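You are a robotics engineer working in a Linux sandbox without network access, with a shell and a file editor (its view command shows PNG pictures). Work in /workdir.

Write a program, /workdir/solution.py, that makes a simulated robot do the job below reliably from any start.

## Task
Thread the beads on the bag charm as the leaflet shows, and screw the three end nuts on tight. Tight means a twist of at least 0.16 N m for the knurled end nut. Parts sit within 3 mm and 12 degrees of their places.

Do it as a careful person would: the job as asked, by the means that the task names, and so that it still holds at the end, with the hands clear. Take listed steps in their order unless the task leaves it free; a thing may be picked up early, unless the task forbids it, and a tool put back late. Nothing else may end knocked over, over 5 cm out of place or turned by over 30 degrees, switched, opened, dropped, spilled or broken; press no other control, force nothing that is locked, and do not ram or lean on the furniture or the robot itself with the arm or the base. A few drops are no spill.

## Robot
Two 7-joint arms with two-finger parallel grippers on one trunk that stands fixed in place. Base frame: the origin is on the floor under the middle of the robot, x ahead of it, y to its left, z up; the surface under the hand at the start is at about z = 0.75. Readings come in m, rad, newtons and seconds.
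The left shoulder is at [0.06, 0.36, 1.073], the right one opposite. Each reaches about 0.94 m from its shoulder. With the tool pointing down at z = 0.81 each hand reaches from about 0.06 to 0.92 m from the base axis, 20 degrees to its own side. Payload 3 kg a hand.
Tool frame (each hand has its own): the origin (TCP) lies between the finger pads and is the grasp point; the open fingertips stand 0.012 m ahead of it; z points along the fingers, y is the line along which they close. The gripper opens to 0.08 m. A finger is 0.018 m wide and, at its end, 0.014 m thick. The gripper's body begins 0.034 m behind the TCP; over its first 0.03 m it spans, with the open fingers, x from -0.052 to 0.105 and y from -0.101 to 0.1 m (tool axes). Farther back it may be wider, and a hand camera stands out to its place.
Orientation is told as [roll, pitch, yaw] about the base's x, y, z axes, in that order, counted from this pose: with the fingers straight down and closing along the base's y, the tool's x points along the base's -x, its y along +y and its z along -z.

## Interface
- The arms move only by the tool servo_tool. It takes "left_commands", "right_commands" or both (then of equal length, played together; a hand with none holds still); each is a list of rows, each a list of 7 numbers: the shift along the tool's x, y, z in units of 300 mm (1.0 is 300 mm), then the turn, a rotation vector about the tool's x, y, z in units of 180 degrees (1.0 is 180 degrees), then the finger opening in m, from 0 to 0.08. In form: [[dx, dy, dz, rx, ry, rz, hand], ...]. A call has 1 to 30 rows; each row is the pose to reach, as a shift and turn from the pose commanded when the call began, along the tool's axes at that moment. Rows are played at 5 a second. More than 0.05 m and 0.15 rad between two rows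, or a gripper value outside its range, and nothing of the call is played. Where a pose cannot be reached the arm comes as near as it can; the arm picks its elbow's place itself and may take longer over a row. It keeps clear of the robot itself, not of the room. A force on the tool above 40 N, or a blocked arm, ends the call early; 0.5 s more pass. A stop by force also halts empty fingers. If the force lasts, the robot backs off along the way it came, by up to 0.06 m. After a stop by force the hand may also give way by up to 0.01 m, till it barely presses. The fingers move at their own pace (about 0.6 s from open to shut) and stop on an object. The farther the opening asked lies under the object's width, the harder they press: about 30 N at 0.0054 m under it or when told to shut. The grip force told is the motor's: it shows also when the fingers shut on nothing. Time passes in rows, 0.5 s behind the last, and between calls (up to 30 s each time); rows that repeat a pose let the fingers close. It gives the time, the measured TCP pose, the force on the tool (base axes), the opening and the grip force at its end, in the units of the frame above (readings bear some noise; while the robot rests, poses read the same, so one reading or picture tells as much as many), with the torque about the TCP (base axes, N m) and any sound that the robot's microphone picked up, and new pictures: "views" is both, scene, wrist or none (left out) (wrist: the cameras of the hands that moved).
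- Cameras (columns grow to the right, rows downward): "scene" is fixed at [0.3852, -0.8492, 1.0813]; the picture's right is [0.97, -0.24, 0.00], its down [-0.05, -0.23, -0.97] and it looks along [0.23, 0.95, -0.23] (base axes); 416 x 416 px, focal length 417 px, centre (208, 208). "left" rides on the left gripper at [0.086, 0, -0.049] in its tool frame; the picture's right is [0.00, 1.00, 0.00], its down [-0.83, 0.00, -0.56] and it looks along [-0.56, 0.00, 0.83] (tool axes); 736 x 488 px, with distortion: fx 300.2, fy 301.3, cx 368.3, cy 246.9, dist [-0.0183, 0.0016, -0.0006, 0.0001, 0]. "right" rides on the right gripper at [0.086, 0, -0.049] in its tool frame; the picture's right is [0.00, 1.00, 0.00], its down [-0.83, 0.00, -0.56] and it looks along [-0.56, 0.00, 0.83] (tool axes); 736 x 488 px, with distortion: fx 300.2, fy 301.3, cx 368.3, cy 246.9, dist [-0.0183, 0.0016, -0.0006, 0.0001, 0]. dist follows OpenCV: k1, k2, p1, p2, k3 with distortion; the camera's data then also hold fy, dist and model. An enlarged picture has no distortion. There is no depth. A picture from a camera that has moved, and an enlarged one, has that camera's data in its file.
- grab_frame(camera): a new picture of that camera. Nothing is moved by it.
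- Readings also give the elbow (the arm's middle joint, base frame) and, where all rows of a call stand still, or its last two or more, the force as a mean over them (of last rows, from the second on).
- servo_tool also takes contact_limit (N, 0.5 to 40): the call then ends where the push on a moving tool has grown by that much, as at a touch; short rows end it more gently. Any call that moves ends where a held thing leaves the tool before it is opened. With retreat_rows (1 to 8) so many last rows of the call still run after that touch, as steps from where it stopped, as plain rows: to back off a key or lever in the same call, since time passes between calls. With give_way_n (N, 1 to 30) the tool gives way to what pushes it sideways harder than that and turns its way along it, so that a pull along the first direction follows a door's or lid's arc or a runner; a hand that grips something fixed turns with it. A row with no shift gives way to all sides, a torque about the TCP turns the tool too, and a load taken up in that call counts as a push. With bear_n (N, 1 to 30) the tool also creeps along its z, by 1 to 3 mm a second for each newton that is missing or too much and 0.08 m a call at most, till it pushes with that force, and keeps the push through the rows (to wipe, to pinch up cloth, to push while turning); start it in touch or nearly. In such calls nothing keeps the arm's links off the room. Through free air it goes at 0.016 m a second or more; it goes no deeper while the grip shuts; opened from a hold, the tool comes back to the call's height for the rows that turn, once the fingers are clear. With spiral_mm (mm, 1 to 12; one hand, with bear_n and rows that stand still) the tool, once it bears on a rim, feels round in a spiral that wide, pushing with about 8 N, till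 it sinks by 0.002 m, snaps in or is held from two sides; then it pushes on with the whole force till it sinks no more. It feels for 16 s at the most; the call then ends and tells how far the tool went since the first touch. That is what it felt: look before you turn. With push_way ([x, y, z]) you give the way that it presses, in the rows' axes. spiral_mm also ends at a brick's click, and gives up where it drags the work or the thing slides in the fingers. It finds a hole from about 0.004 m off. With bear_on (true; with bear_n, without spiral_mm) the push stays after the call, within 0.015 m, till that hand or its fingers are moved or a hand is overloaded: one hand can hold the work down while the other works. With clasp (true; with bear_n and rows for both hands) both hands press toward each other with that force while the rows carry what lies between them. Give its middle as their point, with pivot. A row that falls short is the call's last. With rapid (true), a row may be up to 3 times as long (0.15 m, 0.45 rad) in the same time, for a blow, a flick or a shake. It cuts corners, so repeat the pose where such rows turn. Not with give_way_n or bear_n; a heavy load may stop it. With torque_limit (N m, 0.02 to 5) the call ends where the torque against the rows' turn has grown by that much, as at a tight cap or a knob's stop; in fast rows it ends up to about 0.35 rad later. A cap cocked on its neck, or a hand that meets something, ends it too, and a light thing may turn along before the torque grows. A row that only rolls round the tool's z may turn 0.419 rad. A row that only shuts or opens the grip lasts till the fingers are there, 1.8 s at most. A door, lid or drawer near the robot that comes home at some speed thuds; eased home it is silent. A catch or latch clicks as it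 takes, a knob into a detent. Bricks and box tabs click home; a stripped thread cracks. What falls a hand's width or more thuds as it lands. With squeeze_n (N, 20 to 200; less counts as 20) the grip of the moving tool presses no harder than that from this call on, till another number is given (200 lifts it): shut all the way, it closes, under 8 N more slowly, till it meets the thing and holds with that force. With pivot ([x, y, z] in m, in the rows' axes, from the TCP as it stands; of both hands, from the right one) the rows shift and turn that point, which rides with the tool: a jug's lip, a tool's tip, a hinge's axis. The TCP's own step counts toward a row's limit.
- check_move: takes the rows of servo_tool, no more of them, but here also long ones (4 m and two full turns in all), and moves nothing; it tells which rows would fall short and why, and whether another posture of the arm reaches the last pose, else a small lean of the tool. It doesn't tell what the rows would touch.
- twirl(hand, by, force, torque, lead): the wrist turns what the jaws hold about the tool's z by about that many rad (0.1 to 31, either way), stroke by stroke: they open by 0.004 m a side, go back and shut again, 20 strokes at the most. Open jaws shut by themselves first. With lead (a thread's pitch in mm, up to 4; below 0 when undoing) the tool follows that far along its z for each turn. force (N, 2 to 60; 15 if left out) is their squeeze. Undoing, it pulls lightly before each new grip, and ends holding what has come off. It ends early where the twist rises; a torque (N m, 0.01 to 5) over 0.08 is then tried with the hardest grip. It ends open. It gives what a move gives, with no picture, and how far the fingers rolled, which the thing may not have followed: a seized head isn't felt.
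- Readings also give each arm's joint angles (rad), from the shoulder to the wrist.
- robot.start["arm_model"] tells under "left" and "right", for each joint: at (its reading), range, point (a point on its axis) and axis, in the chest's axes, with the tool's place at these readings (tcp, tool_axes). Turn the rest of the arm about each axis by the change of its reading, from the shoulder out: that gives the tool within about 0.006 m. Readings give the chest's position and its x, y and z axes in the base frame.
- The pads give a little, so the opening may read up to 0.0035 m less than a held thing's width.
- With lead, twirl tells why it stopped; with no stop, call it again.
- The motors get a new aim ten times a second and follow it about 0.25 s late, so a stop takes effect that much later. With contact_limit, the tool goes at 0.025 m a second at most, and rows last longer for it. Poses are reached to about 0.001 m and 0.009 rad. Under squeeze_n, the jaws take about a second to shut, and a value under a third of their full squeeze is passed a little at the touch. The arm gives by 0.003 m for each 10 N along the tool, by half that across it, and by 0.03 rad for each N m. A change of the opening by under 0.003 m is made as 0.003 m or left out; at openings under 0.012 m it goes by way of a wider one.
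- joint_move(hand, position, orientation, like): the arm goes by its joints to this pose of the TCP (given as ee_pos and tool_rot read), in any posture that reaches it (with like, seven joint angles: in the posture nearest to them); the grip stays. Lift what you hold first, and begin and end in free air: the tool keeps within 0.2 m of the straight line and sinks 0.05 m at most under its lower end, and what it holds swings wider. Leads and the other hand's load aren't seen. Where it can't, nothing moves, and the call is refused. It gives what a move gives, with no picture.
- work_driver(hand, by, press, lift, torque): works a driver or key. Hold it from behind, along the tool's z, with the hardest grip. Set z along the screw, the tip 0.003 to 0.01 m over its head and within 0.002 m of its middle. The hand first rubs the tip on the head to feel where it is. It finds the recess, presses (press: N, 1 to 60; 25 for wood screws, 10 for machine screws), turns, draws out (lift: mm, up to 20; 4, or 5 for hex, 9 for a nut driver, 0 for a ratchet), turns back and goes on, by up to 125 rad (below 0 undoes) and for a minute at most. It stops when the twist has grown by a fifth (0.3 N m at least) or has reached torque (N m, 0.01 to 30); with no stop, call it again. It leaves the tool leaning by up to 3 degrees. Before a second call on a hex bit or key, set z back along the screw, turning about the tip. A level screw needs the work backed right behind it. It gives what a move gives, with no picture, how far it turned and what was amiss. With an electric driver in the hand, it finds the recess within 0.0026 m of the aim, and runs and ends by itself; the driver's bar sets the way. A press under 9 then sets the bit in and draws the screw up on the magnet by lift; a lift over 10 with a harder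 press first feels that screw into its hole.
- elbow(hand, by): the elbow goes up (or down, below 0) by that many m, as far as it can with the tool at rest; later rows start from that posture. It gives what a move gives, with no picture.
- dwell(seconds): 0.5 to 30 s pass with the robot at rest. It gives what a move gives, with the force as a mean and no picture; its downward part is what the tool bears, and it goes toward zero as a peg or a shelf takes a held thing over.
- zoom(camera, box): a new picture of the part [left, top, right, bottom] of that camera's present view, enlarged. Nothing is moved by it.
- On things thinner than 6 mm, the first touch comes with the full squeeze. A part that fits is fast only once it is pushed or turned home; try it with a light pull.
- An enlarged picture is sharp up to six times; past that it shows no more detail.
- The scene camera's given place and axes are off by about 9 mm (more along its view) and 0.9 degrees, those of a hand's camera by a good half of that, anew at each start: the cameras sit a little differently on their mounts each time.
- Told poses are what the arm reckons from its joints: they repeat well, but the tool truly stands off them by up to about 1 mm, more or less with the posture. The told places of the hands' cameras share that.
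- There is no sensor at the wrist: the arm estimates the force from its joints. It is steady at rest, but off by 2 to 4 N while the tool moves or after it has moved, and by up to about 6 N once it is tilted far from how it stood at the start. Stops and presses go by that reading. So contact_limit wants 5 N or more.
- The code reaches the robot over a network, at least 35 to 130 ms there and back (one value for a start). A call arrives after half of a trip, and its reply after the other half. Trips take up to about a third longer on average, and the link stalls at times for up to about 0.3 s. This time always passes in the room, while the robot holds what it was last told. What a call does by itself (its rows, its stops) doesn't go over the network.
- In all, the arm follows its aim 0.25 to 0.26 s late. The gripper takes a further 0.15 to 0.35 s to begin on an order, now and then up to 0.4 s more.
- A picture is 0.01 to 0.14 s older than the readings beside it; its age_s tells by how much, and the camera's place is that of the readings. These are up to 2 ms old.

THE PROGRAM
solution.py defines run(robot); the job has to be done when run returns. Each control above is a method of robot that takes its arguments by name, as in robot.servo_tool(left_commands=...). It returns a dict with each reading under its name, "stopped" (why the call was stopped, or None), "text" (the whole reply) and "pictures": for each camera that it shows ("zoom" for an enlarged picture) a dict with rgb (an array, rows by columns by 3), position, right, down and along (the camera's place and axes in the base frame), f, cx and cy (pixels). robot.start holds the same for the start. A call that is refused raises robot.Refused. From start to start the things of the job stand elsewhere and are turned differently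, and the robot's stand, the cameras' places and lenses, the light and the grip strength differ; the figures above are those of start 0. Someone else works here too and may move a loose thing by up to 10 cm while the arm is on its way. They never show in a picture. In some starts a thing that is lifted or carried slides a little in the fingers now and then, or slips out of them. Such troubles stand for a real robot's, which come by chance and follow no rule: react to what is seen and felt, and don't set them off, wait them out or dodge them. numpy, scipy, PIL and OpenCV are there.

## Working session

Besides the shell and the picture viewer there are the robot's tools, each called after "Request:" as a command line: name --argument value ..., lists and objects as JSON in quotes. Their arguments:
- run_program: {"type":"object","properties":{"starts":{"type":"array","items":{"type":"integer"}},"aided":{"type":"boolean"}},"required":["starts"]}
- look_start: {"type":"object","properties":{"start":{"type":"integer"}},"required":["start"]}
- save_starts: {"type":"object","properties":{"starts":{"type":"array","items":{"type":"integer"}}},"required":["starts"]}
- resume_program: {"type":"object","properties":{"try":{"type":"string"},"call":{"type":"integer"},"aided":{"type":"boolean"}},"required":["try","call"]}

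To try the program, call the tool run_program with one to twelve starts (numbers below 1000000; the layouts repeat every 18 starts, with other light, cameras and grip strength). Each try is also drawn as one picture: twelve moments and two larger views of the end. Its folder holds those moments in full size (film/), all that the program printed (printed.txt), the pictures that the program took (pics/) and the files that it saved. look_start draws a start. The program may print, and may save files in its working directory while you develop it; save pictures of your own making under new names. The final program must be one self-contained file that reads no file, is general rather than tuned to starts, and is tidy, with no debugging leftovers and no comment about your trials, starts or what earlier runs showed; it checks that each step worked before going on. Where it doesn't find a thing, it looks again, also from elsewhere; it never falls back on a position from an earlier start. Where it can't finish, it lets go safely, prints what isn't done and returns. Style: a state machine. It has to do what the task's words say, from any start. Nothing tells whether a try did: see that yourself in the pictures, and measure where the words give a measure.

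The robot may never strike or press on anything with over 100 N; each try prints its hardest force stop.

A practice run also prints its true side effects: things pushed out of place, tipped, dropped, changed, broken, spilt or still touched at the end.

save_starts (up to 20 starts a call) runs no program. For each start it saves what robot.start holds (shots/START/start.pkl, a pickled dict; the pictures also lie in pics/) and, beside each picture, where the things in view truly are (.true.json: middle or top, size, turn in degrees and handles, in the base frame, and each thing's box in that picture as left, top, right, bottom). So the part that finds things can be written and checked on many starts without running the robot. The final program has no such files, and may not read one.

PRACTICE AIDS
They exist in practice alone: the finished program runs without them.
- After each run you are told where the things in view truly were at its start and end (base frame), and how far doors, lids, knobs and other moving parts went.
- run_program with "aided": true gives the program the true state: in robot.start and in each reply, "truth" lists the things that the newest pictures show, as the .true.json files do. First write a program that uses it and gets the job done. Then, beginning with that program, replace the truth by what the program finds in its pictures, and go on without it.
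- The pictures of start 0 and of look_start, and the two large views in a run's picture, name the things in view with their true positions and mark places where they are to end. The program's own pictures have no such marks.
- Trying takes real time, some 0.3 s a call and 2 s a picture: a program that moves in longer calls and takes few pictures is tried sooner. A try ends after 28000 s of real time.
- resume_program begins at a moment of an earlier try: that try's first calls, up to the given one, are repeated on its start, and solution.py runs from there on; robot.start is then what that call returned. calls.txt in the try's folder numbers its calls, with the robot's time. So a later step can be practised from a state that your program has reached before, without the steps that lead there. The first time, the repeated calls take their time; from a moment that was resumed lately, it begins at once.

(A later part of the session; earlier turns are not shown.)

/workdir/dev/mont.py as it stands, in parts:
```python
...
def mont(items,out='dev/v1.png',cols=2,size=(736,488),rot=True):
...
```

```bash
cd /workdir; ls; ls dev runs; cat dev/base.py; cat dev/mont.py; cat solution.py
```

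```text
dev
pics
runs
shots
solution.py
start0
dev:
base.py
m1.py
mont.py
tab.py
v1.png
v2.png

runs:
002_start1
003_start0
004_start0
005_start12
006_start12
007_start12
008_start12
009_start12
010_start0
010_start10
010_start14
010_start17
010_start6
010_start7
import numpy as np, pickle, os
from scipy.spatial.transform import Rotation as Rot
R0=np.diag([-1.,1,-1])
def rot(r): return Rot.from_euler('xyz',r).as_matrix()@R0
def ori(yaw=0,lean=0): return Rot.from_euler('ZY',[np.radians(yaw),-np.radians(lean)]).as_matrix()@R0
class Dev:
    def __init__(s,robot):
        s.r=robot; s.cur=robot.start; s.log=[]; s.g={k:robot.start[k+'_finger_gap'] for k in('left','right')}
        s.g={k:min(v,0.08) for k,v in s.g.items()}
        s.cmd={k:s.pose(k) for k in('left','right')}
    def pose(s,h): return np.array(s.cur[h+'_ee_pos']),rot(s.cur[h+'_tool_rot'])
    def note(s,r,h,tag=''):
        s.cur=r
        print(tag,'t',r['time_s'],h,r[h+'_ee_pos'],r[h+'_tool_rot'],'F',r[h+'_wrist_force'],'T',r[h+'_ft_torque'],'gap',r[h+'_finger_gap'],r[h+'_grip_force'],r['stopped'])
        extra=[l for l in r['text'].split('\n') if not l.startswith(('left','right','chest','time_s','stops so'))]
        if extra: print('   ',extra)
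    def go(s,h,p=None,R=None,g=None,step=0.04,hold=0,tag='',**kw):
        p0,Ra=s.cmd[h]
        if g is not None: s.g[h]=g
        d=np.zeros(3) if p is None else Ra.T@(np.array(p)-p0)
        w=np.zeros(3) if R is None else Rot.from_matrix(Ra.T@R).as_rotvec()
        n=int(max(np.linalg.norm(d)/step,np.linalg.norm(w)/0.12))+1
        rows=[list(d*(i+1)/n/0.3)+list(w*(i+1)/n/np.pi)+[s.g[h]] for i in range(n)]
        rows+=[rows[-1]]*hold
        r=s.r.servo_tool(**{h+'_commands':[[float(v) for v in x] for x in rows]},**kw)
        s.note(r,h,tag)
        tp,tR=p0+Ra@d,Ra@Rot.from_rotvec(w).as_matrix(); mp,mR=s.pose(h)
        ew=Rot.from_matrix(mR@tR.T).as_rotvec()
        print('      err',np.round((mp-tp)*1000,1),np.round(ew*1000))
        s.cmd[h]=(mp,mR) if r['stopped'] else (tp+0.2*(mp-tp),Rot.from_rotvec(0.2*ew).as_matrix()@tR)
        return r
    def snap(s,cam,tag,box=None,at=None,half=None):
        if at is not None:
            c=s.camera(cam); q=c[1].T@(np.array(at)-c[0]); u=c[3]+c[2]*q[0]/q[2]; v=c[4]+c[2]*q[1]/q[2]
            hw=half; hh=half*488/736 if cam!='scene' else half
            W,H=(736,488) if cam!='scene' else (416,416)
            u=np.clip(u,hw,W-hw); v=np.clip(v,hh,H-hh)
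            box=[int(u-hw),int(v-hh),int(u+hw),int(v+hh)]
        r=s.r.grab_frame(camera=cam) if box is None else s.r.zoom(camera=cam,box=box)
        p=list(r['pictures'].values())[0]
        s.log.append(dict(tag=tag,cam=cam,box=box,pic=p,state={k:v for k,v in s.cur.items() if k not in('pictures','text','arm_model')},truth=r.get('truth')))
        return p
    def camera(s,cam):
        st=s.r.start; p=st['pictures'][cam]; Rc=np.array([p['right'],p['down'],p['along']]).T
        if cam=='scene': return p['position'],Rc,p['f'],p['cx'],p['cy']
        Rt=rot(st[cam+'_tool_rot']); t=Rt.T@(p['position']-np.array(st[cam+'_ee_pos'])); M=Rt.T@Rc
        q,R=s.pose(cam); return q+R@t,R@M,p['f'],p['cx'],p['cy']
    def save(s): pickle.dump(s.log,open('log.pkl','wb'))
import sys,pickle,numpy as np
from PIL import Image,ImageDraw
def mont(items,out='dev/v1.png',cols=2,size=(736,488),rot=True):
    n=len(items); W=Image.new('RGB',(size[0]*cols,size[1]*((n+cols-1)//cols)))
    for i,(t,a) in enumerate(items):
        m=Image.fromarray(a) if isinstance(a,np.ndarray) else a
        if rot and m.size[0]!=m.size[1]: m=m.rotate(180)
        k=min(size[0]/m.size[0],size[1]/m.size[1]); m=m.resize((int(m.size[0]*k),int(m.size[1]*k)),Image.LANCZOS)
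        ImageDraw.Draw(m).text((4,4),str(t),fill=(255,255,0))
        W.paste(m,((i%cols)*size[0],(i//cols)*size[1]))
    W.save(out)
if __name__=='__main__':
    L=pickle.load(open(sys.argv[1]+'/log.pkl','rb'))
    if len(sys.argv)==2:
        for i,e in enumerate(L): print(i,e['tag'],e['cam'],e['box'])
    else:
        idx=eval(sys.argv[2]); cols=int(sys.argv[4]) if len(sys.argv)>4 else 2
        size=(1472//cols,976//cols) if cols>2 else (736,488)
        mont([(f"{i} {L[i]['tag']}",L[i]['pic']['rgb']) for i in idx],sys.argv[3],cols,size)
import numpy as np, pickle, os
from scipy.spatial.transform import Rotation as Rot
R0=np.diag([-1.,1,-1])
def rot(r): return Rot.from_euler('xyz',r).as_matrix()@R0
def ori(yaw=0,lean=0): return Rot.from_euler('ZY',[np.radians(yaw),-np.radians(lean)]).as_matrix()@R0
class Dev:
    def __init__(s,robot):
        s.r=robot; s.cur=robot.start; s.log=[]; s.g={k:robot.start[k+'_finger_gap'] for k in('left','right')}
        s.g={k:min(v,0.08) for k,v in s.g.items()}
        s.cmd={k:s.pose(k) for k in('left','right')}
    def pose(s,h): return np.array(s.cur[h+'_ee_pos']),rot(s.cur[h+'_tool_rot'])
    def note(s,r,h,tag=''):
        s.cur=r
        print(tag,'t',r['time_s'],h,r[h+'_ee_pos'],r[h+'_tool_rot'],'F',r[h+'_wrist_force'],'T',r[h+'_ft_torque'],'gap',r[h+'_finger_gap'],r[h+'_grip_force'],r['stopped'])
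        extra=[l for l in r['text'].split('\n') if not l.startswith(('left','right','chest','time_s','stops so'))]
        if extra: print('   ',extra)
    def go(s,h,p=None,R=None,g=None,step=0.04,hold=0,tag='',**kw):
        p0,Ra=s.cmd[h]
        if g is not None: s.g[h]=g
        d=np.zeros(3) if p is None else Ra.T@(np.array(p)-p0)
        w=np.zeros(3) if R is None else Rot.from_matrix(Ra.T@R).as_rotvec()
        n=int(max(np.linalg.norm(d)/step,np.linalg.norm(w)/0.12))+1
        rows=[list(d*(i+1)/n/0.3)+list(w*(i+1)/n/np.pi)+[s.g[h]] for i in range(n)]
        rows+=[rows[-1]]*hold
        r=s.r.servo_tool(**{h+'_commands':[[float(v) for v in x] for x in rows]},**kw)
        s.note(r,h,tag)
        tp,tR=p0+Ra@d,Ra@Rot.from_rotvec(w).as_matrix(); mp,mR=s.pose(h)
        ew=Rot.from_matrix(mR@tR.T).as_rotvec()
        print('      err',np.round((mp-tp)*1000,1),np.round(ew*1000))
        s.cmd[h]=(mp,mR) if r['stopped'] else (tp+0.2*(mp-tp),Rot.from_rotvec(0.2*ew).as_matrix()@tR)
        return r
    def snap(s,cam,tag,box=None,at=None,half=None):
        if at is not None:
            c=s.camera(cam); q=c[1].T@(np.array(at)-c[0]); u=c[3]+c[2]*q[0]/q[2]; v=c[4]+c[2]*q[1]/q[2]
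            hw=half; hh=half*488/736 if cam!='scene' else half
            W,H=(736,488) if cam!='scene' else (416,416)
            u=np.clip(u,hw,W-hw); v=np.clip(v,hh,H-hh)
            box=[int(u-hw),int(v-hh),int(u+hw),int(v+hh)]
        r=s.r.grab_frame(camera=cam) if box is None else s.r.zoom(camera=cam,box=box)
        p=list(r['pictures'].values())[0]
        s.log.append(dict(tag=tag,cam=cam,box=box,pic=p,state={k:v for k,v in s.cur.items() if k not in('pictures','text','arm_model')},truth=r.get('truth')))
        return p
    def camera(s,cam):
        st=s.r.start; p=st['pictures'][cam]; Rc=np.array([p['right'],p['down'],p['along']]).T
        if cam=='scene': return p['position'],Rc,p['f'],p['cx'],p['cy']
        Rt=rot(st[cam+'_tool_rot']); t=Rt.T@(p['position']-np.array(st[cam+'_ee_pos'])); M=Rt.T@Rc
        q,R=s.pose(cam); return q+R@t,R@M,p['f'],p['cx'],p['cy']
    def save(s): pickle.dump(s.log,open('log.pkl','wb'))
import time
def run(robot):
    d=Dev(robot); t0=time.time()
    S={'left':1,'right':-1}
    def both(tp,g=0.08):
        rows={}; n=0; dd={}
        for h in S:
            p0,Ra=d.cmd[h]; p,R=tp[h]; dv=Ra.T@(np.array(p)-p0); w=Rot.from_matrix(Ra.T@R).as_rotvec()
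            n=max(n,int(max(np.linalg.norm(dv)/0.03,np.linalg.norm(w)/0.09))+2); dd[h]=dv,w; d.cmd[h]=(np.array(p,float),R)
        u=(1-np.cos(np.pi*np.arange(1,n+1)/n))/2
        r=robot.servo_tool(**{h+'_commands':[[float(v) for v in list(dd[h][0]*x/0.3)+list(dd[h][1]*x/np.pi)+[g]] for x in u] for h in S})
        for h in S: d.note(r,h)
        print('real',round(time.time()-t0))
    both({h:([0.42,0.27*s,0.97],ori(0,-22)) for h,s in S.items()})
    for h in S: d.snap(h,'fing',box=[188,248,548,488])
    print('real',round(time.time()-t0))
    both({h:([0.56,0.18*s,1.08],ori(0,0)) for h,s in S.items()})
    T={}
    for h in S:
        d.snap(h,'A')
        for t in d.log[-1]['truth']: T[t['name'],tuple(t['centre'])]=t
    bar=[np.array(k[1]) for k in T if k[0]=='charm bar'][0]
    for h,s in S.items():
        d.snap(h,'Az',at=[bar[0]-0.03,bar[1]+s*0.15,0.76],half=184)
    both({h:([bar[0]-0.03,bar[1]+0.16*s,1.0],ori(0,0)) for h,s in S.items()})
    for h,s in S.items():
        d.snap(h,'B'); d.snap(h,'Bz',at=[bar[0]+0.04,bar[1]+s*0.15,0.76],half=200)
    for h,s in S.items():
        if abs(bar[1]-0.36*s)>0.40 and bar[0]>0.72: continue
        o='left' if h=='right' else 'right'
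        d.go(o,[0.5,-0.36*s,1.05],ori(0,0))
        R=ori(-50*s,0); tip=bar+[0,0,0.052]; fw=-R[:,0]
        for a,z in ((0.0,0.03),(0.035,0.03)):
            d.go(h,tip+a*fw+[0,0,z],R,g=0.02,step=0.03,hold=1); d.snap(h,'pins',at=tip-[0,0,0.012],half=150); d.snap(h,'tip',at=tip-[0,0,0.003],half=61)
        d.go(h,tip+[0,0,0.06],R)
        parts=[t for k,t in T.items() if ('bead' in k[0] or 'nut' in k[0]) and 'tub' not in k[0] and (k[1][1]-bar[1])*s>0.0 and np.hypot(k[1][0]-0.06,k[1][1]-0.36*s)<0.76 and np.hypot(*(np.array(k[1])-bar)[:2])>0.15]
        parts.sort(key=lambda t:(-t['tilt']%180,t['centre'][2]))
        parts.sort(key=lambda t:t['centre'][2]-0.1*(t['tilt']==90))
        for t in parts[:2]:
            q=np.array(t['centre']); R=ori(0,0)
            d.go(h,[q[0]+0.02,q[1],0.92],R,g=0.03)
            for off in ([0.025,0,0.065],[-0.005,0,0.035]):
                d.go(h,q+off,R,step=0.03,hold=1); d.snap(h,'part',at=q,half=61)
            d.go(h,[q[0],q[1],0.92],R)
    print('real',round(time.time()-t0))
    d.save()
```

```bash
cd /workdir; python3 dev/mont.py runs/010_start0; cat dev/tab.py; python3 dev/tab.py | head -150
```

```text
0 fing left [188, 248, 548, 488]
1 fing right [188, 248, 548, 488]
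2 A left None
3 A right None
4 Az left [123, 66, 491, 310]
5 Az right [169, 66, 537, 310]
6 B left None
7 Bz left [159, 84, 559, 350]
8 B right None
9 Bz right [178, 84, 578, 349]
10 pins left [219, 199, 519, 398]
11 tip left [308, 274, 430, 355]
12 pins left [219, 124, 519, 323]
13 tip left [308, 197, 430, 278]
14 part left [307, 177, 429, 258]
15 part left [306, 277, 428, 358]
16 part left [309, 177, 431, 257]
17 part left [308, 276, 430, 357]
18 pins right [218, 198, 518, 397]
19 tip right [307, 274, 429, 355]
20 pins right [216, 125, 516, 324]
21 tip right [305, 198, 427, 279]
22 part right [307, 175, 429, 256]
23 part right [305, 277, 427, 358]
24 part right [305, 177, 427, 258]
25 part right [306, 277, 428, 358]
import json,glob,pickle,sys
for s in range(18):
    th={}
    for f in glob.glob(f'shots/{s}/pics/*.true.json'):
        for t in json.load(open(f))['things']:
            th[(t['name'],tuple(t['centre']))]=t
    st=pickle.load(open(f'shots/{s}/start.pkl','rb'))
    print('==',s,st['left_ee_pos'],st['right_ee_pos'],st['chest position'],st['chest axes'][0])
    for k in sorted(th):
        t=th[k]
        print('  ',t['name'],t['centre'],t.get('size'),t.get('yaw'),t.get('tilt'),t.get('foot_top_z'))
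== 0 [0.5582, 0.1247, 1.0468] [0.569, -0.3554, 1.0567] [-0.0003, 0.0, 1.073] [1.0, 0.0004, 0.0]
   barrel bead [0.544, -0.209, 0.769] [0.017, 0.017, 0.014] -35.0 0 [0.762, 0.776]
   barrel bead [0.551, 0.202, 0.769] [0.017, 0.017, 0.014] 172.0 0 [0.762, 0.776]
   barrel bead [0.582, -0.307, 0.768] [0.018, 0.018, 0.012] 122.0 0 [0.762, 0.774]
   barrel bead [0.635, 0.041, 0.767] [0.015, 0.015, 0.011] -94.0 0 [0.762, 0.773]
   barrel bead [0.637, 0.246, 0.758] [0.017, 0.017, 0.014] -179.0 90 [0.747, 0.769]
   barrel bead [0.65, -0.187, 0.769] [0.019, 0.019, 0.015] -7.0 0 [0.762, 0.777]
   barrel bead [0.695, -0.32, 0.767] [0.015, 0.015, 0.011] -174.0 0 [0.762, 0.773]
   barrel bead [0.752, -0.201, 0.768] [0.018, 0.018, 0.012] 118.0 0 [0.762, 0.774]
   barrel bead [0.758, 0.096, 0.768] [0.018, 0.018, 0.012] 175.0 0 [0.762, 0.774]
   barrel bead [0.835, 0.161, 0.755] [0.015, 0.015, 0.011] -72.0 0 [0.75, 0.761]
   charm bar [0.66, -0.05, 0.817] [0.1, 0.009, 0.103] -90.0 0 [0.766, 0.869]
   charm work board [0.65, -0.05, 0.779] [0.56, 0.26, 0.058] -90.0 0 [0.75, 0.808]
   knurled end nut [0.521, -0.106, 0.769] [0.015, 0.015, 0.014] -134.0 0 [0.762, 0.776]
   knurled end nut [0.558, -0.174, 0.769] [0.015, 0.015, 0.014] 31.0 0 [0.762, 0.776]
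   knurled end nut [0.576, 0.091, 0.769] [0.015, 0.015, 0.014] 75.0 0 [0.762, 0.776]
   pink t-shirt [0.625, -0.588, 0.776] None None None None
== 1 [0.5519, 0.3691, 1.1123] [0.6567, -0.2212, 1.0655] [0.0, 0.0001, 1.0729] [1.0, 0.0004, 0.0]
   barrel bead [0.611, -0.028, 0.757] [0.017, 0.017, 0.014] -15.0 0 [0.75, 0.764]
   barrel bead [0.627, -0.173, 0.767] [0.015, 0.015, 0.011] -83.0 0 [0.762, 0.773]
   barrel bead [0.667, 0.268, 0.769] [0.017, 0.017, 0.014] 10.0 0 [0.762, 0.776]
   barrel bead [0.703, 0.243, 0.769] [0.017, 0.017, 0.014] -105.0 0 [0.762, 0.776]
   barrel bead [0.719, -0.028, 0.768] [0.018, 0.018, 0.012] -177.0 0 [0.762, 0.774]
   barrel bead [0.74, 0.243, 0.768] [0.018, 0.018, 0.012] 23.0 0 [0.762, 0.774]
   barrel bead [0.775, -0.043, 0.768] [0.018, 0.018, 0.012] 48.0 0 [0.762, 0.774]
   barrel bead [0.793, 0.211, 0.767] [0.015, 0.015, 0.011] 167.0 0 [0.762, 0.773]
   barrel bead [0.832, 0.163, 0.767] [0.015, 0.015, 0.011] 16.0 0 [0.762, 0.773]
   barrel bead [0.861, -0.072, 0.769] [0.019, 0.019, 0.015] -131.0 0 [0.762, 0.777]
   charm bar [0.76, 0.05, 0.817] [0.1, 0.009, 0.103] -90.0 0 [0.766, 0.869]
   charm work board [0.75, 0.05, 0.779] [0.56, 0.26, 0.058] -90.0 0 [0.75, 0.808]
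   knurled end nut [0.665, 0.068, 0.769] [0.015, 0.015, 0.014] 37.0 0 [0.762, 0.776]
   knurled end nut [0.666, -0.054, 0.769] [0.015, 0.015, 0.014] 104.0 0 [0.762, 0.776]
   knurled end nut [0.675, 0.105, 0.769] [0.015, 0.015, 0.014] -90.0 0 [0.762, 0.776]
   pink t-shirt [0.725, -0.488, 0.776] None None None None
== 2 [0.5584, 0.3443, 1.057] [0.6646, -0.1981, 1.0436] [0.0001, 0.0001, 1.0731] [1.0, 0.0004, 0.0]
   barrel bead [0.533, -0.092, 0.769] [0.017, 0.017, 0.014] -170.0 0 [0.762, 0.776]
   barrel bead [0.542, -0.151, 0.768] [0.018, 0.018, 0.012] -167.0 0 [0.762, 0.774]
   barrel bead [0.608, 0.371, 0.769] [0.017, 0.017, 0.014] -173.0 0 [0.762, 0.776]
   barrel bead [0.642, -0.135, 0.767] [0.015, 0.015, 0.011] -78.0 0 [0.762, 0.773]
   barrel bead [0.661, 0.228, 0.768] [0.018, 0.018, 0.012] 107.0 0 [0.762, 0.774]
   barrel bead [0.713, 0.312, 0.767] [0.015, 0.015, 0.011] 108.0 0 [0.762, 0.773]
   barrel bead [0.737, -0.052, 0.769] [0.019, 0.019, 0.015] -147.0 0 [0.762, 0.777]
   barrel bead [0.748, 0.337, 0.769] [0.017, 0.017, 0.014] 9.0 0 [0.762, 0.776]
   barrel bead [0.794, -0.129, 0.756] [0.018, 0.018, 0.012] 90.0 0 [0.75, 0.762]
   barrel bead [0.795, 0.272, 0.755] [0.015, 0.015, 0.011] 142.0 0 [0.75, 0.761]
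   charm bar [0.66, 0.1, 0.817] [0.1, 0.009, 0.103] -90.0 0 [0.766, 0.869]
   charm work board [0.65, 0.1, 0.779] [0.56, 0.26, 0.058] -90.0 0 [0.75, 0.808]
   knurled end nut [0.561, 0.071, 0.769] [0.015, 0.015, 0.014] 6.0 0 [0.762, 0.776]
   knurled end nut [0.57, 0.261, 0.769] [0.015, 0.015, 0.014] 61.0 0 [0.762, 0.776]
   knurled end nut [0.592, 0.01, 0.769] [0.015, 0.015, 0.014] 167.0 0 [0.762, 0.776]
   pink t-shirt [0.625, -0.438, 0.776] None None None None
== 3 [0.4869, 0.2578, 1.0572] [0.6008, -0.2536, 1.1129] [-0.0, -0.0, 1.0731] [1.0, 0.0004, 0.0]
   barrel bead [0.496, -0.103, 0.757] [0.017, 0.017, 0.014] 90.0 0 [0.75, 0.764]
   barrel bead [0.592, -0.257, 0.768] [0.018, 0.018, 0.012] 15.0 0 [0.762, 0.774]
   barrel bead [0.635, 0.257, 0.769] [0.017, 0.017, 0.014] 61.0 0 [0.762, 0.776]
   barrel bead [0.669, 0.143, 0.768] [0.018, 0.018, 0.012] -148.0 0 [0.762, 0.774]
   barrel bead [0.672, 0.19, 0.767] [0.015, 0.015, 0.011] 117.0 0 [0.762, 0.773]
   barrel bead [0.678, -0.197, 0.768] [0.018, 0.018, 0.012] 95.0 0 [0.762, 0.774]
   barrel bead [0.691, -0.273, 0.767] [0.015, 0.015, 0.011] 41.0 0 [0.762, 0.773]
   barrel bead [0.752, 0.251, 0.769] [0.017, 0.017, 0.014] 154.0 0 [0.762, 0.776]
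   barrel bead [0.756, -0.219, 0.769] [0.019, 0.019, 0.015] -123.0 0 [0.762, 0.777]
   barrel bead [0.797, 0.143, 0.757] [0.015, 0.015, 0.011] 86.0 90 [0.747, 0.767]
   charm bar [0.66, 0.0, 0.817] [0.1, 0.009, 0.103] -90.0 0 [0.766, 0.869]
   charm work board [0.65, 0.0, 0.779] [0.56, 0.26, 0.058] -90.0 0 [0.75, 0.808]
   knurled end nut [0.568, 0.112, 0.769] [0.015, 0.015, 0.014] 12.0 0 [0.762, 0.776]
   knurled end nut [0.579, -0.116, 0.769] [0.015, 0.015, 0.014] -42.0 0 [0.762, 0.776]
   knurled end nut [0.58, 0.0, 0.769] [0.015, 0.015, 0.014] -90.0 0 [0.762, 0.776]
   pink t-shirt [0.625, -0.538, 0.776] None None None None
== 4 [0.502, 0.1877, 1.0925] [0.5748, -0.3057, 1.0474] [0.0, 0.0001, 1.0729] [1.0, 0.0004, 0.0]
   barrel bead [0.56, -0.138, 0.757] [0.017, 0.017, 0.014] -76.0 0 [0.75, 0.764]
   barrel bead [0.605, 0.158, 0.769] [0.017, 0.017, 0.014] 51.0 0 [0.762, 0.776]
   barrel bead [0.655, -0.07, 0.768] [0.018, 0.018, 0.012] -90.0 0 [0.762, 0.774]
   barrel bead [0.655, 0.075, 0.769] [0.017, 0.017, 0.014] 55.0 0 [0.762, 0.776]
   barrel bead [0.695, 0.232, 0.768] [0.018, 0.018, 0.012] 28.0 0 [0.762, 0.774]
   barrel bead [0.698, -0.203, 0.767] [0.015, 0.015, 0.011] 16.0 0 [0.762, 0.773]
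   barrel bead [0.73, -0.121, 0.769] [0.019, 0.019, 0.015] 149.0 0 [0.762, 0.777]
   barrel bead [0.739, 0.141, 0.767] [0.015, 0.015, 0.011] -161.0 0 [0.762, 0.773]
   barrel bead [0.814, 0.251, 0.767] [0.015, 0.015, 0.011] -149.0 0 [0.762, 0.773]
   barrel bead [0.849, -0.177, 0.758] [0.018, 0.018, 0.012] -97.0 90 [0.747, 0.77]
   charm bar [0.71, 0.05, 0.817] [0.1, 0.009, 0.103] -90.0 0 [0.766, 0.869]
   charm work board [0.7, 0.05, 0.779] [0.56, 0.26, 0.058] -90.0 0 [0.75, 0.808]
   knurled end nut [0.628, -0.028, 0.769] [0.015, 0.015, 0.014] -141.0 0 [0.762, 0.776]
   knurled end nut [0.635, 0.019, 0.769] [0.015, 0.015, 0.014] 26.0 0 [0.762, 0.776]
   knurled end nut [0.642, 0.115, 0.769] [0.015, 0.015, 0.014] 158.0 0 [0.762, 0.776]
   pink t-shirt [0.675, -0.488, 0.776] None None None None
== 5 [0.5564, 0.2974, 1.1424] [0.6424, -0.2074, 1.0669] [-0.0, -0.0001, 1.0733] [1.0, 0.0004, 0.0]
   barrel bead [0.635, -0.075, 0.769] [0.017, 0.017, 0.014] -47.0 0 [0.762, 0.776]
   barrel bead [0.651, 0.308, 0.769] [0.017, 0.017, 0.014] -64.0 0 [0.762, 0.776]
   barrel bead [0.672, -0.197, 0.768] [0.018, 0.018, 0.012] -1.0 0 [0.762, 0.774]
   barrel bead [0.714, -0.213, 0.767] [0.015, 0.015, 0.011] -41.0 0 [0.762, 0.773]
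   barrel bead [0.721, 0.319, 0.769] [0.017, 0.017, 0.014] -66.0 0 [0.762, 0.776]
   barrel bead [0.77, 0.242, 0.767] [0.015, 0.015, 0.011] 136.0 0 [0.762, 0.773]
   barrel bead [0.78, -0.094, 0.768] [0.018, 0.018, 0.012] -104.0 0 [0.762, 0.774]
   barrel bead [0.782, -0.138, 0.769] [0.019, 0.019, 0.015] -83.0 0 [0.762, 0.777]
   barrel bead [0.814, 0.138, 0.767] [0.015, 0.015, 0.011] 2.0 0 [0.762, 0.773]
   barrel bead [0.893, 0.152, 0.756] [0.018, 0.018, 0.012] -93.0 0 [0.75, 0.762]
   charm bar [0.76, 0.05, 0.817] [0.1, 0.009, 0.103] -90.0 0 [0.766, 0.869]
   charm work board [0.75, 0.05, 0.779] [0.56, 0.26, 0.058] -90.0 0 [0.75, 0.808]
   knurled end nut [0.666, -0.124, 0.769] [0.015, 0.015, 0.014] -168.0 0 [0.762, 0.776]
   knurled end nut [0.679, 0.178, 0.769] [0.015, 0.015, 0.014] -40.0 0 [0.762, 0.776]
   knurled end nut [0.68, 0.05, 0.769] [0.015, 0.015, 0.014] -90.0 0 [0.762, 0.776]
   pink t-shirt [0.725, -0.488, 0.776] None None None None
== 6 [0.5212, 0.1794, 1.1214] [0.5736, -0.2578, 1.036] [0.0003, -0.0, 1.0732] [1.0, 0.0004, 0.0]
   barrel bead [0.484, 0.151, 0.757] [0.017, 0.017, 0.014] -19.0 180 [0.75, 0.764]
   barrel bead [0.541, -0.187, 0.769] [0.017, 0.017, 0.014] -157.0 0 [0.762, 0.776]
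   barrel bead [0.585, -0.22, 0.767] [0.015, 0.015, 0.011] -34.0 0 [0.762, 0.773]
   barrel bead [0.605, -0.12, 0.768] [0.018, 0.018, 0.012] -90.0 0 [0.762, 0.774]
   barrel bead [0.63, 0.295, 0.758] [0.017, 0.017, 0.014] 177.0 90 [0.747, 0.769]
   barrel bead [0.641, 0.145, 0.767] [0.015, 0.015, 0.011] -176.0 0 [0.762, 0.773]
   barrel bead [0.645, -0.224, 0.769] [0.019, 0.019, 0.015] 165.0 0 [0.762, 0.777]
   barrel bead [0.742, 0.192, 0.767] [0.015, 0.015, 0.011] -135.0 0 [0.762, 0.773]
   barrel bead [0.743, -0.185, 0.768] [0.018, 0.018, 0.012] -52.0 0 [0.762, 0.774]
   barrel bead [0.796, 0.141, 0.756] [0.018, 0.018, 0.012] -90.0 0 [0.75, 0.762]
   charm bar [0.66, 0.0, 0.817] [0.1, 0.009, 0.103] -90.0 0 [0.766, 0.869]
   charm work board [0.65, 0.0, 0.779] [0.56, 0.26, 0.058] -90.0 0 [0.75, 0.808]
   knurled end nut [0.556, -0.14, 0.769] [0.015, 0.015, 0.014] -60.0 0 [0.762, 0.776]
   knurled end nut [0.58, 0.0, 0.769] [0.015, 0.015, 0.014] -90.0 0 [0.762, 0.776]
   knurled end nut [0.599, 0.085, 0.769] [0.015, 0.015, 0.014] -15.0 0 [0.762, 0.776]
   pink t-shirt [0.625, -0.538, 0.776] None None None None
== 7 [0.5226, 0.3535, 1.0492] [0.6495, -0.1872, 1.0929] [-0.0, 0.0, 1.073] [1.0, 0.0004, 0.0]
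   barrel bead [0.606, 0.331, 0.757] [0.017, 0.017, 0.014] -89.0 0 [0.75, 0.764]
   barrel bead [0.622, -0.053, 0.769] [0.017, 0.017, 0.014] 81.0 0 [0.762, 0.776]
   barrel bead [0.703, 0.448, 0.757] [0.017, 0.017, 0.014] 171.0 0 [0.75, 0.764]
   barrel bead [0.741, 0.251, 0.767] [0.015, 0.015, 0.011] 121.0 0 [0.762, 0.773]
   barrel bead [0.751, 0.347, 0.767] [0.015, 0.015, 0.011] -24.0 0 [0.762, 0.773]
   barrel bead [0.761, -0.112, 0.768] [0.018, 0.018, 0.012] 133.0 0 [0.762, 0.774]
   barrel bead [0.837, -0.037, 0.769] [0.019, 0.019, 0.015] 80.0 0 [0.762, 0.777]
   barrel bead [0.854, 0.002, 0.768] [0.018, 0.018, 0.012] 94.0 0 [0.762, 0.774]
   barrel bead [0.864, -0.085, 0.767] [0.015, 0.015, 0.011] -81.0 0 [0.762, 0.773]
   barrel bead [0.889, 0.358, 0.756] [0.018, 0.018, 0.012] -91.0 0 [0.75, 0.762]
   charm bar [0.76, 0.15, 0.817] [0.1, 0.009, 0.103] -90.0 0 [0.766, 0.869]
   charm work board [0.75, 0.15, 0.779] [0.56, 0.26, 0.058] -90.0 0 [0.75, 0.808]
   knurled end nut [0.645, 0.145, 0.769] [0.015, 0.015, 0.014] 123.0 0 [0.762, 0.776]
   knurled end nut [0.656, 0.271, 0.769] [0.015, 0.015, 0.014] 38.0 0 [0.762, 0.776]
   knurled end nut [0.663, 0.078, 0.769] [0.015, 0.015, 0.014] -136.0 0 [0.762, 0.776]
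   pink t-shirt [0.725, -0.388, 0.776] None None None None
== 8 [0.5474, 0.1699, 1.0931] [0.5168, -0.2502, 1.0485] [0.0001, -0.0001, 1.0729] [1.0, 0.0004, 0.0]
   barrel bead [0.55, -0.152, 0.757] [0.017, 0.017, 0.014] -51.0 0 [0.75, 0.764]
   barrel bead [0.624, 0.193, 0.769] [0.017, 0.017, 0.014] -75.0 0 [0.762, 0.776]
   barrel bead [0.634, -0.242, 0.768] [0.018, 0.018, 0.012] -121.0 0 [0.762, 0.774]
   barrel bead [0.663, 0.044, 0.769] [0.017, 0.017, 0.014] -111.0 0 [0.762, 0.776]
   barrel bead [0.698, 0.182, 0.768] [0.018, 0.018, 0.012] -117.0 0 [0.762, 0.774]
   barrel bead [0.785, 0.12, 0.767] [0.015, 0.015, 0.011] 102.0 0 [0.762, 0.773]
   barrel bead [0.802, 0.227, 0.767] [0.015, 0.015, 0.011] -55.0 0 [0.762, 0.773]
   barrel bead [0.815, -0.196, 0.769] [0.019, 0.019, 0.015] -127.0 0 [0.762, 0.777]
   barrel bead [0.819, -0.253, 0.767] [0.015, 0.015, 0.011] 17.0 0 [0.762, 0.773]
   barrel bead [0.822, -0.083, 0.768] [0.018, 0.018, 0.012] 104.0 0 [0.762, 0.774]
   charm bar [0.71, 0.0, 0.817] [0.1, 0.009, 0.103] -90.0 0 [0.766, 0.869]
   charm work board [0.7, 0.0, 0.779] [0.56, 0.26, 0.058] -90.0 0 [0.75, 0.808]
   knurled end nut [0.589, -0.04, 0.769] [0.015, 0.015, 0.014] 143.0 0 [0.762, 0.776]Traceback (most recent call last):
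  File "/workdir/dev/tab.py", line 11, in <module>
    print('  ',t['name'],t['centre'],t.get('size'),t.get('yaw'),t.get('tilt'),t.get('foot_top_z'))
    ~~~~~^^^^^^^^^^^^^^^^^^^^^^^^^^^^^^^^^^^^^^^^^^^^^^^^^^^^^^^^^^^^^^^^^^^^^^^^^^^^^^^^^^^^^^^^^
BrokenPipeError: [Errno 32] Broken pipe
```

View /workdir/start0/pics/000_scene.png

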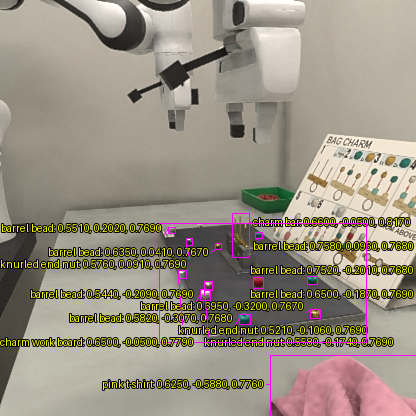

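```bash
cd /workdir; python3 dev/mont.py runs/010_start0 "[0,1,2,3]" dev/v1.png 2; python3 dev/mont.py runs/010_start0 "[4,5,7,9]" dev/v2.png 2
```

```text
(no output)
```

View /workdir/dev/v1.png

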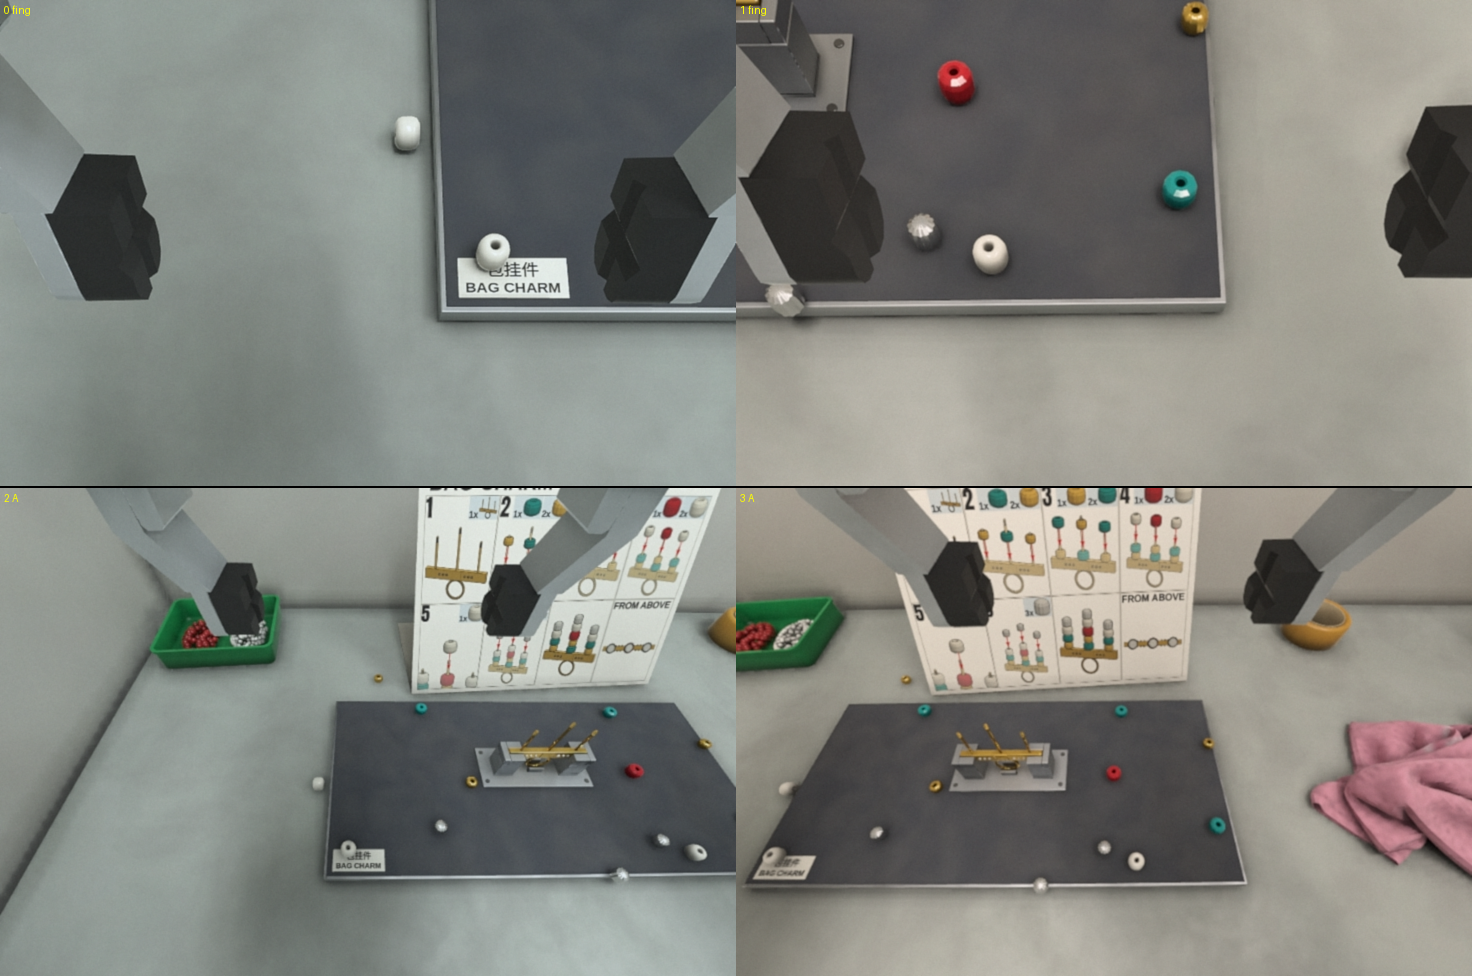

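View /workdir/dev/v2.png

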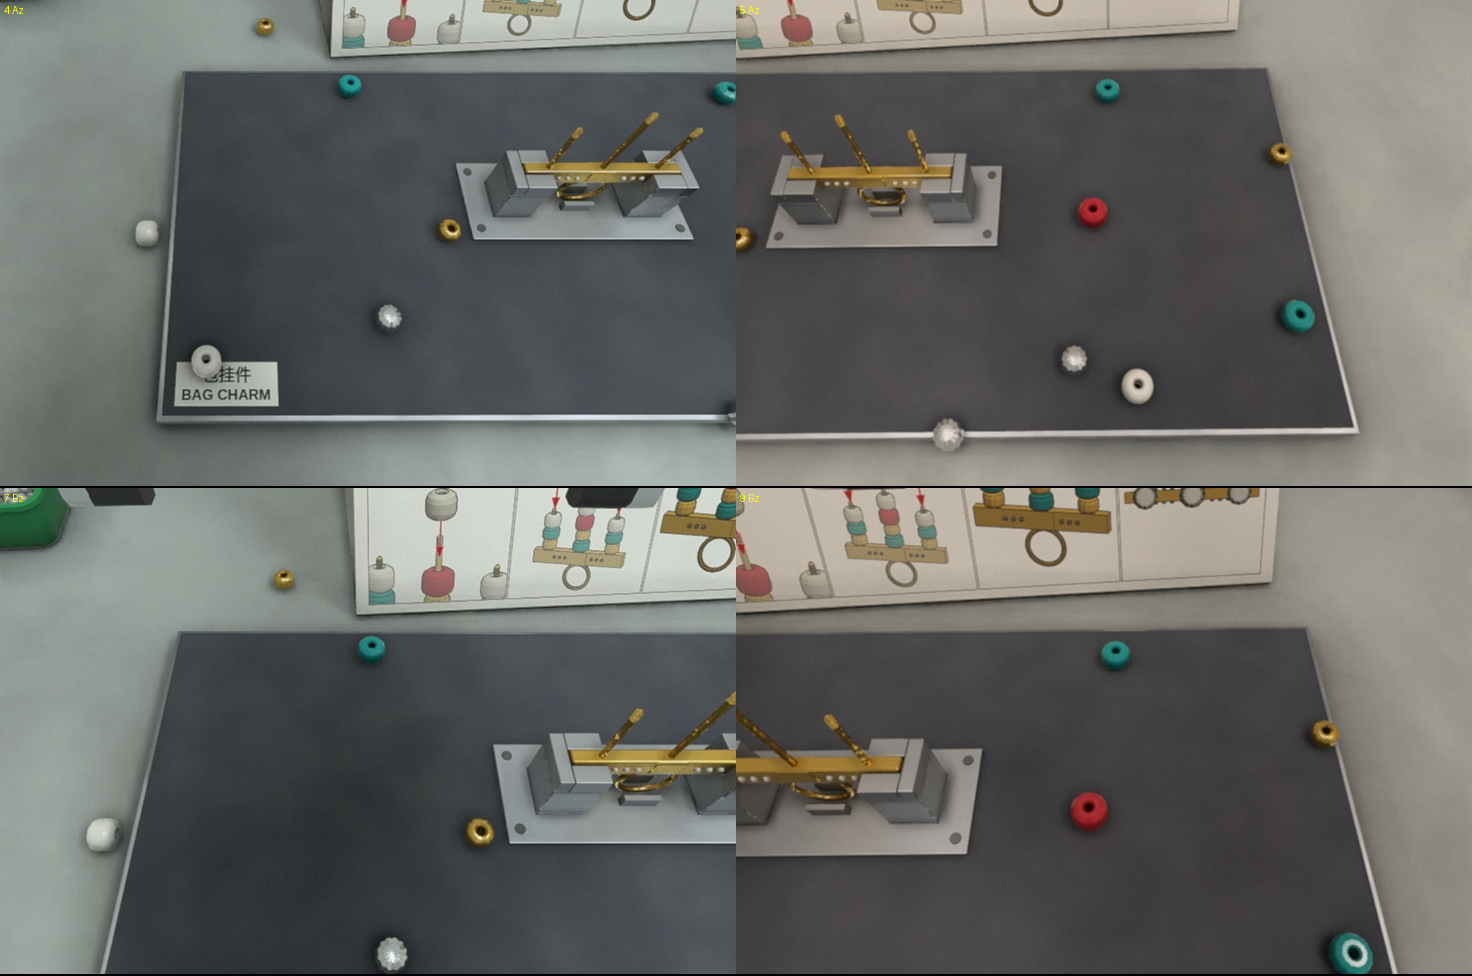

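```bash
cd /workdir; python3 dev/mont.py runs/010_start0 "[10,11,12,13,18,19,20,21,14]" dev/v1.png 3; python3 - <<'E'
import sys; sys.path.insert(0,'dev')
import pickle
from mont import mont
it=[]
for s in (0,6,7,10,14,17):
    L=pickle.load(open(f'runs/010_start{s}/log.pkl','rb'))
    it+=[(f'{s}:{i}',e['pic']['rgb']) for i,e in enumerate(L) if e['tag']=='part']
print(len(it))
mont(it,'dev/v2.png',6,(245,162))
E
```

```text
38
```

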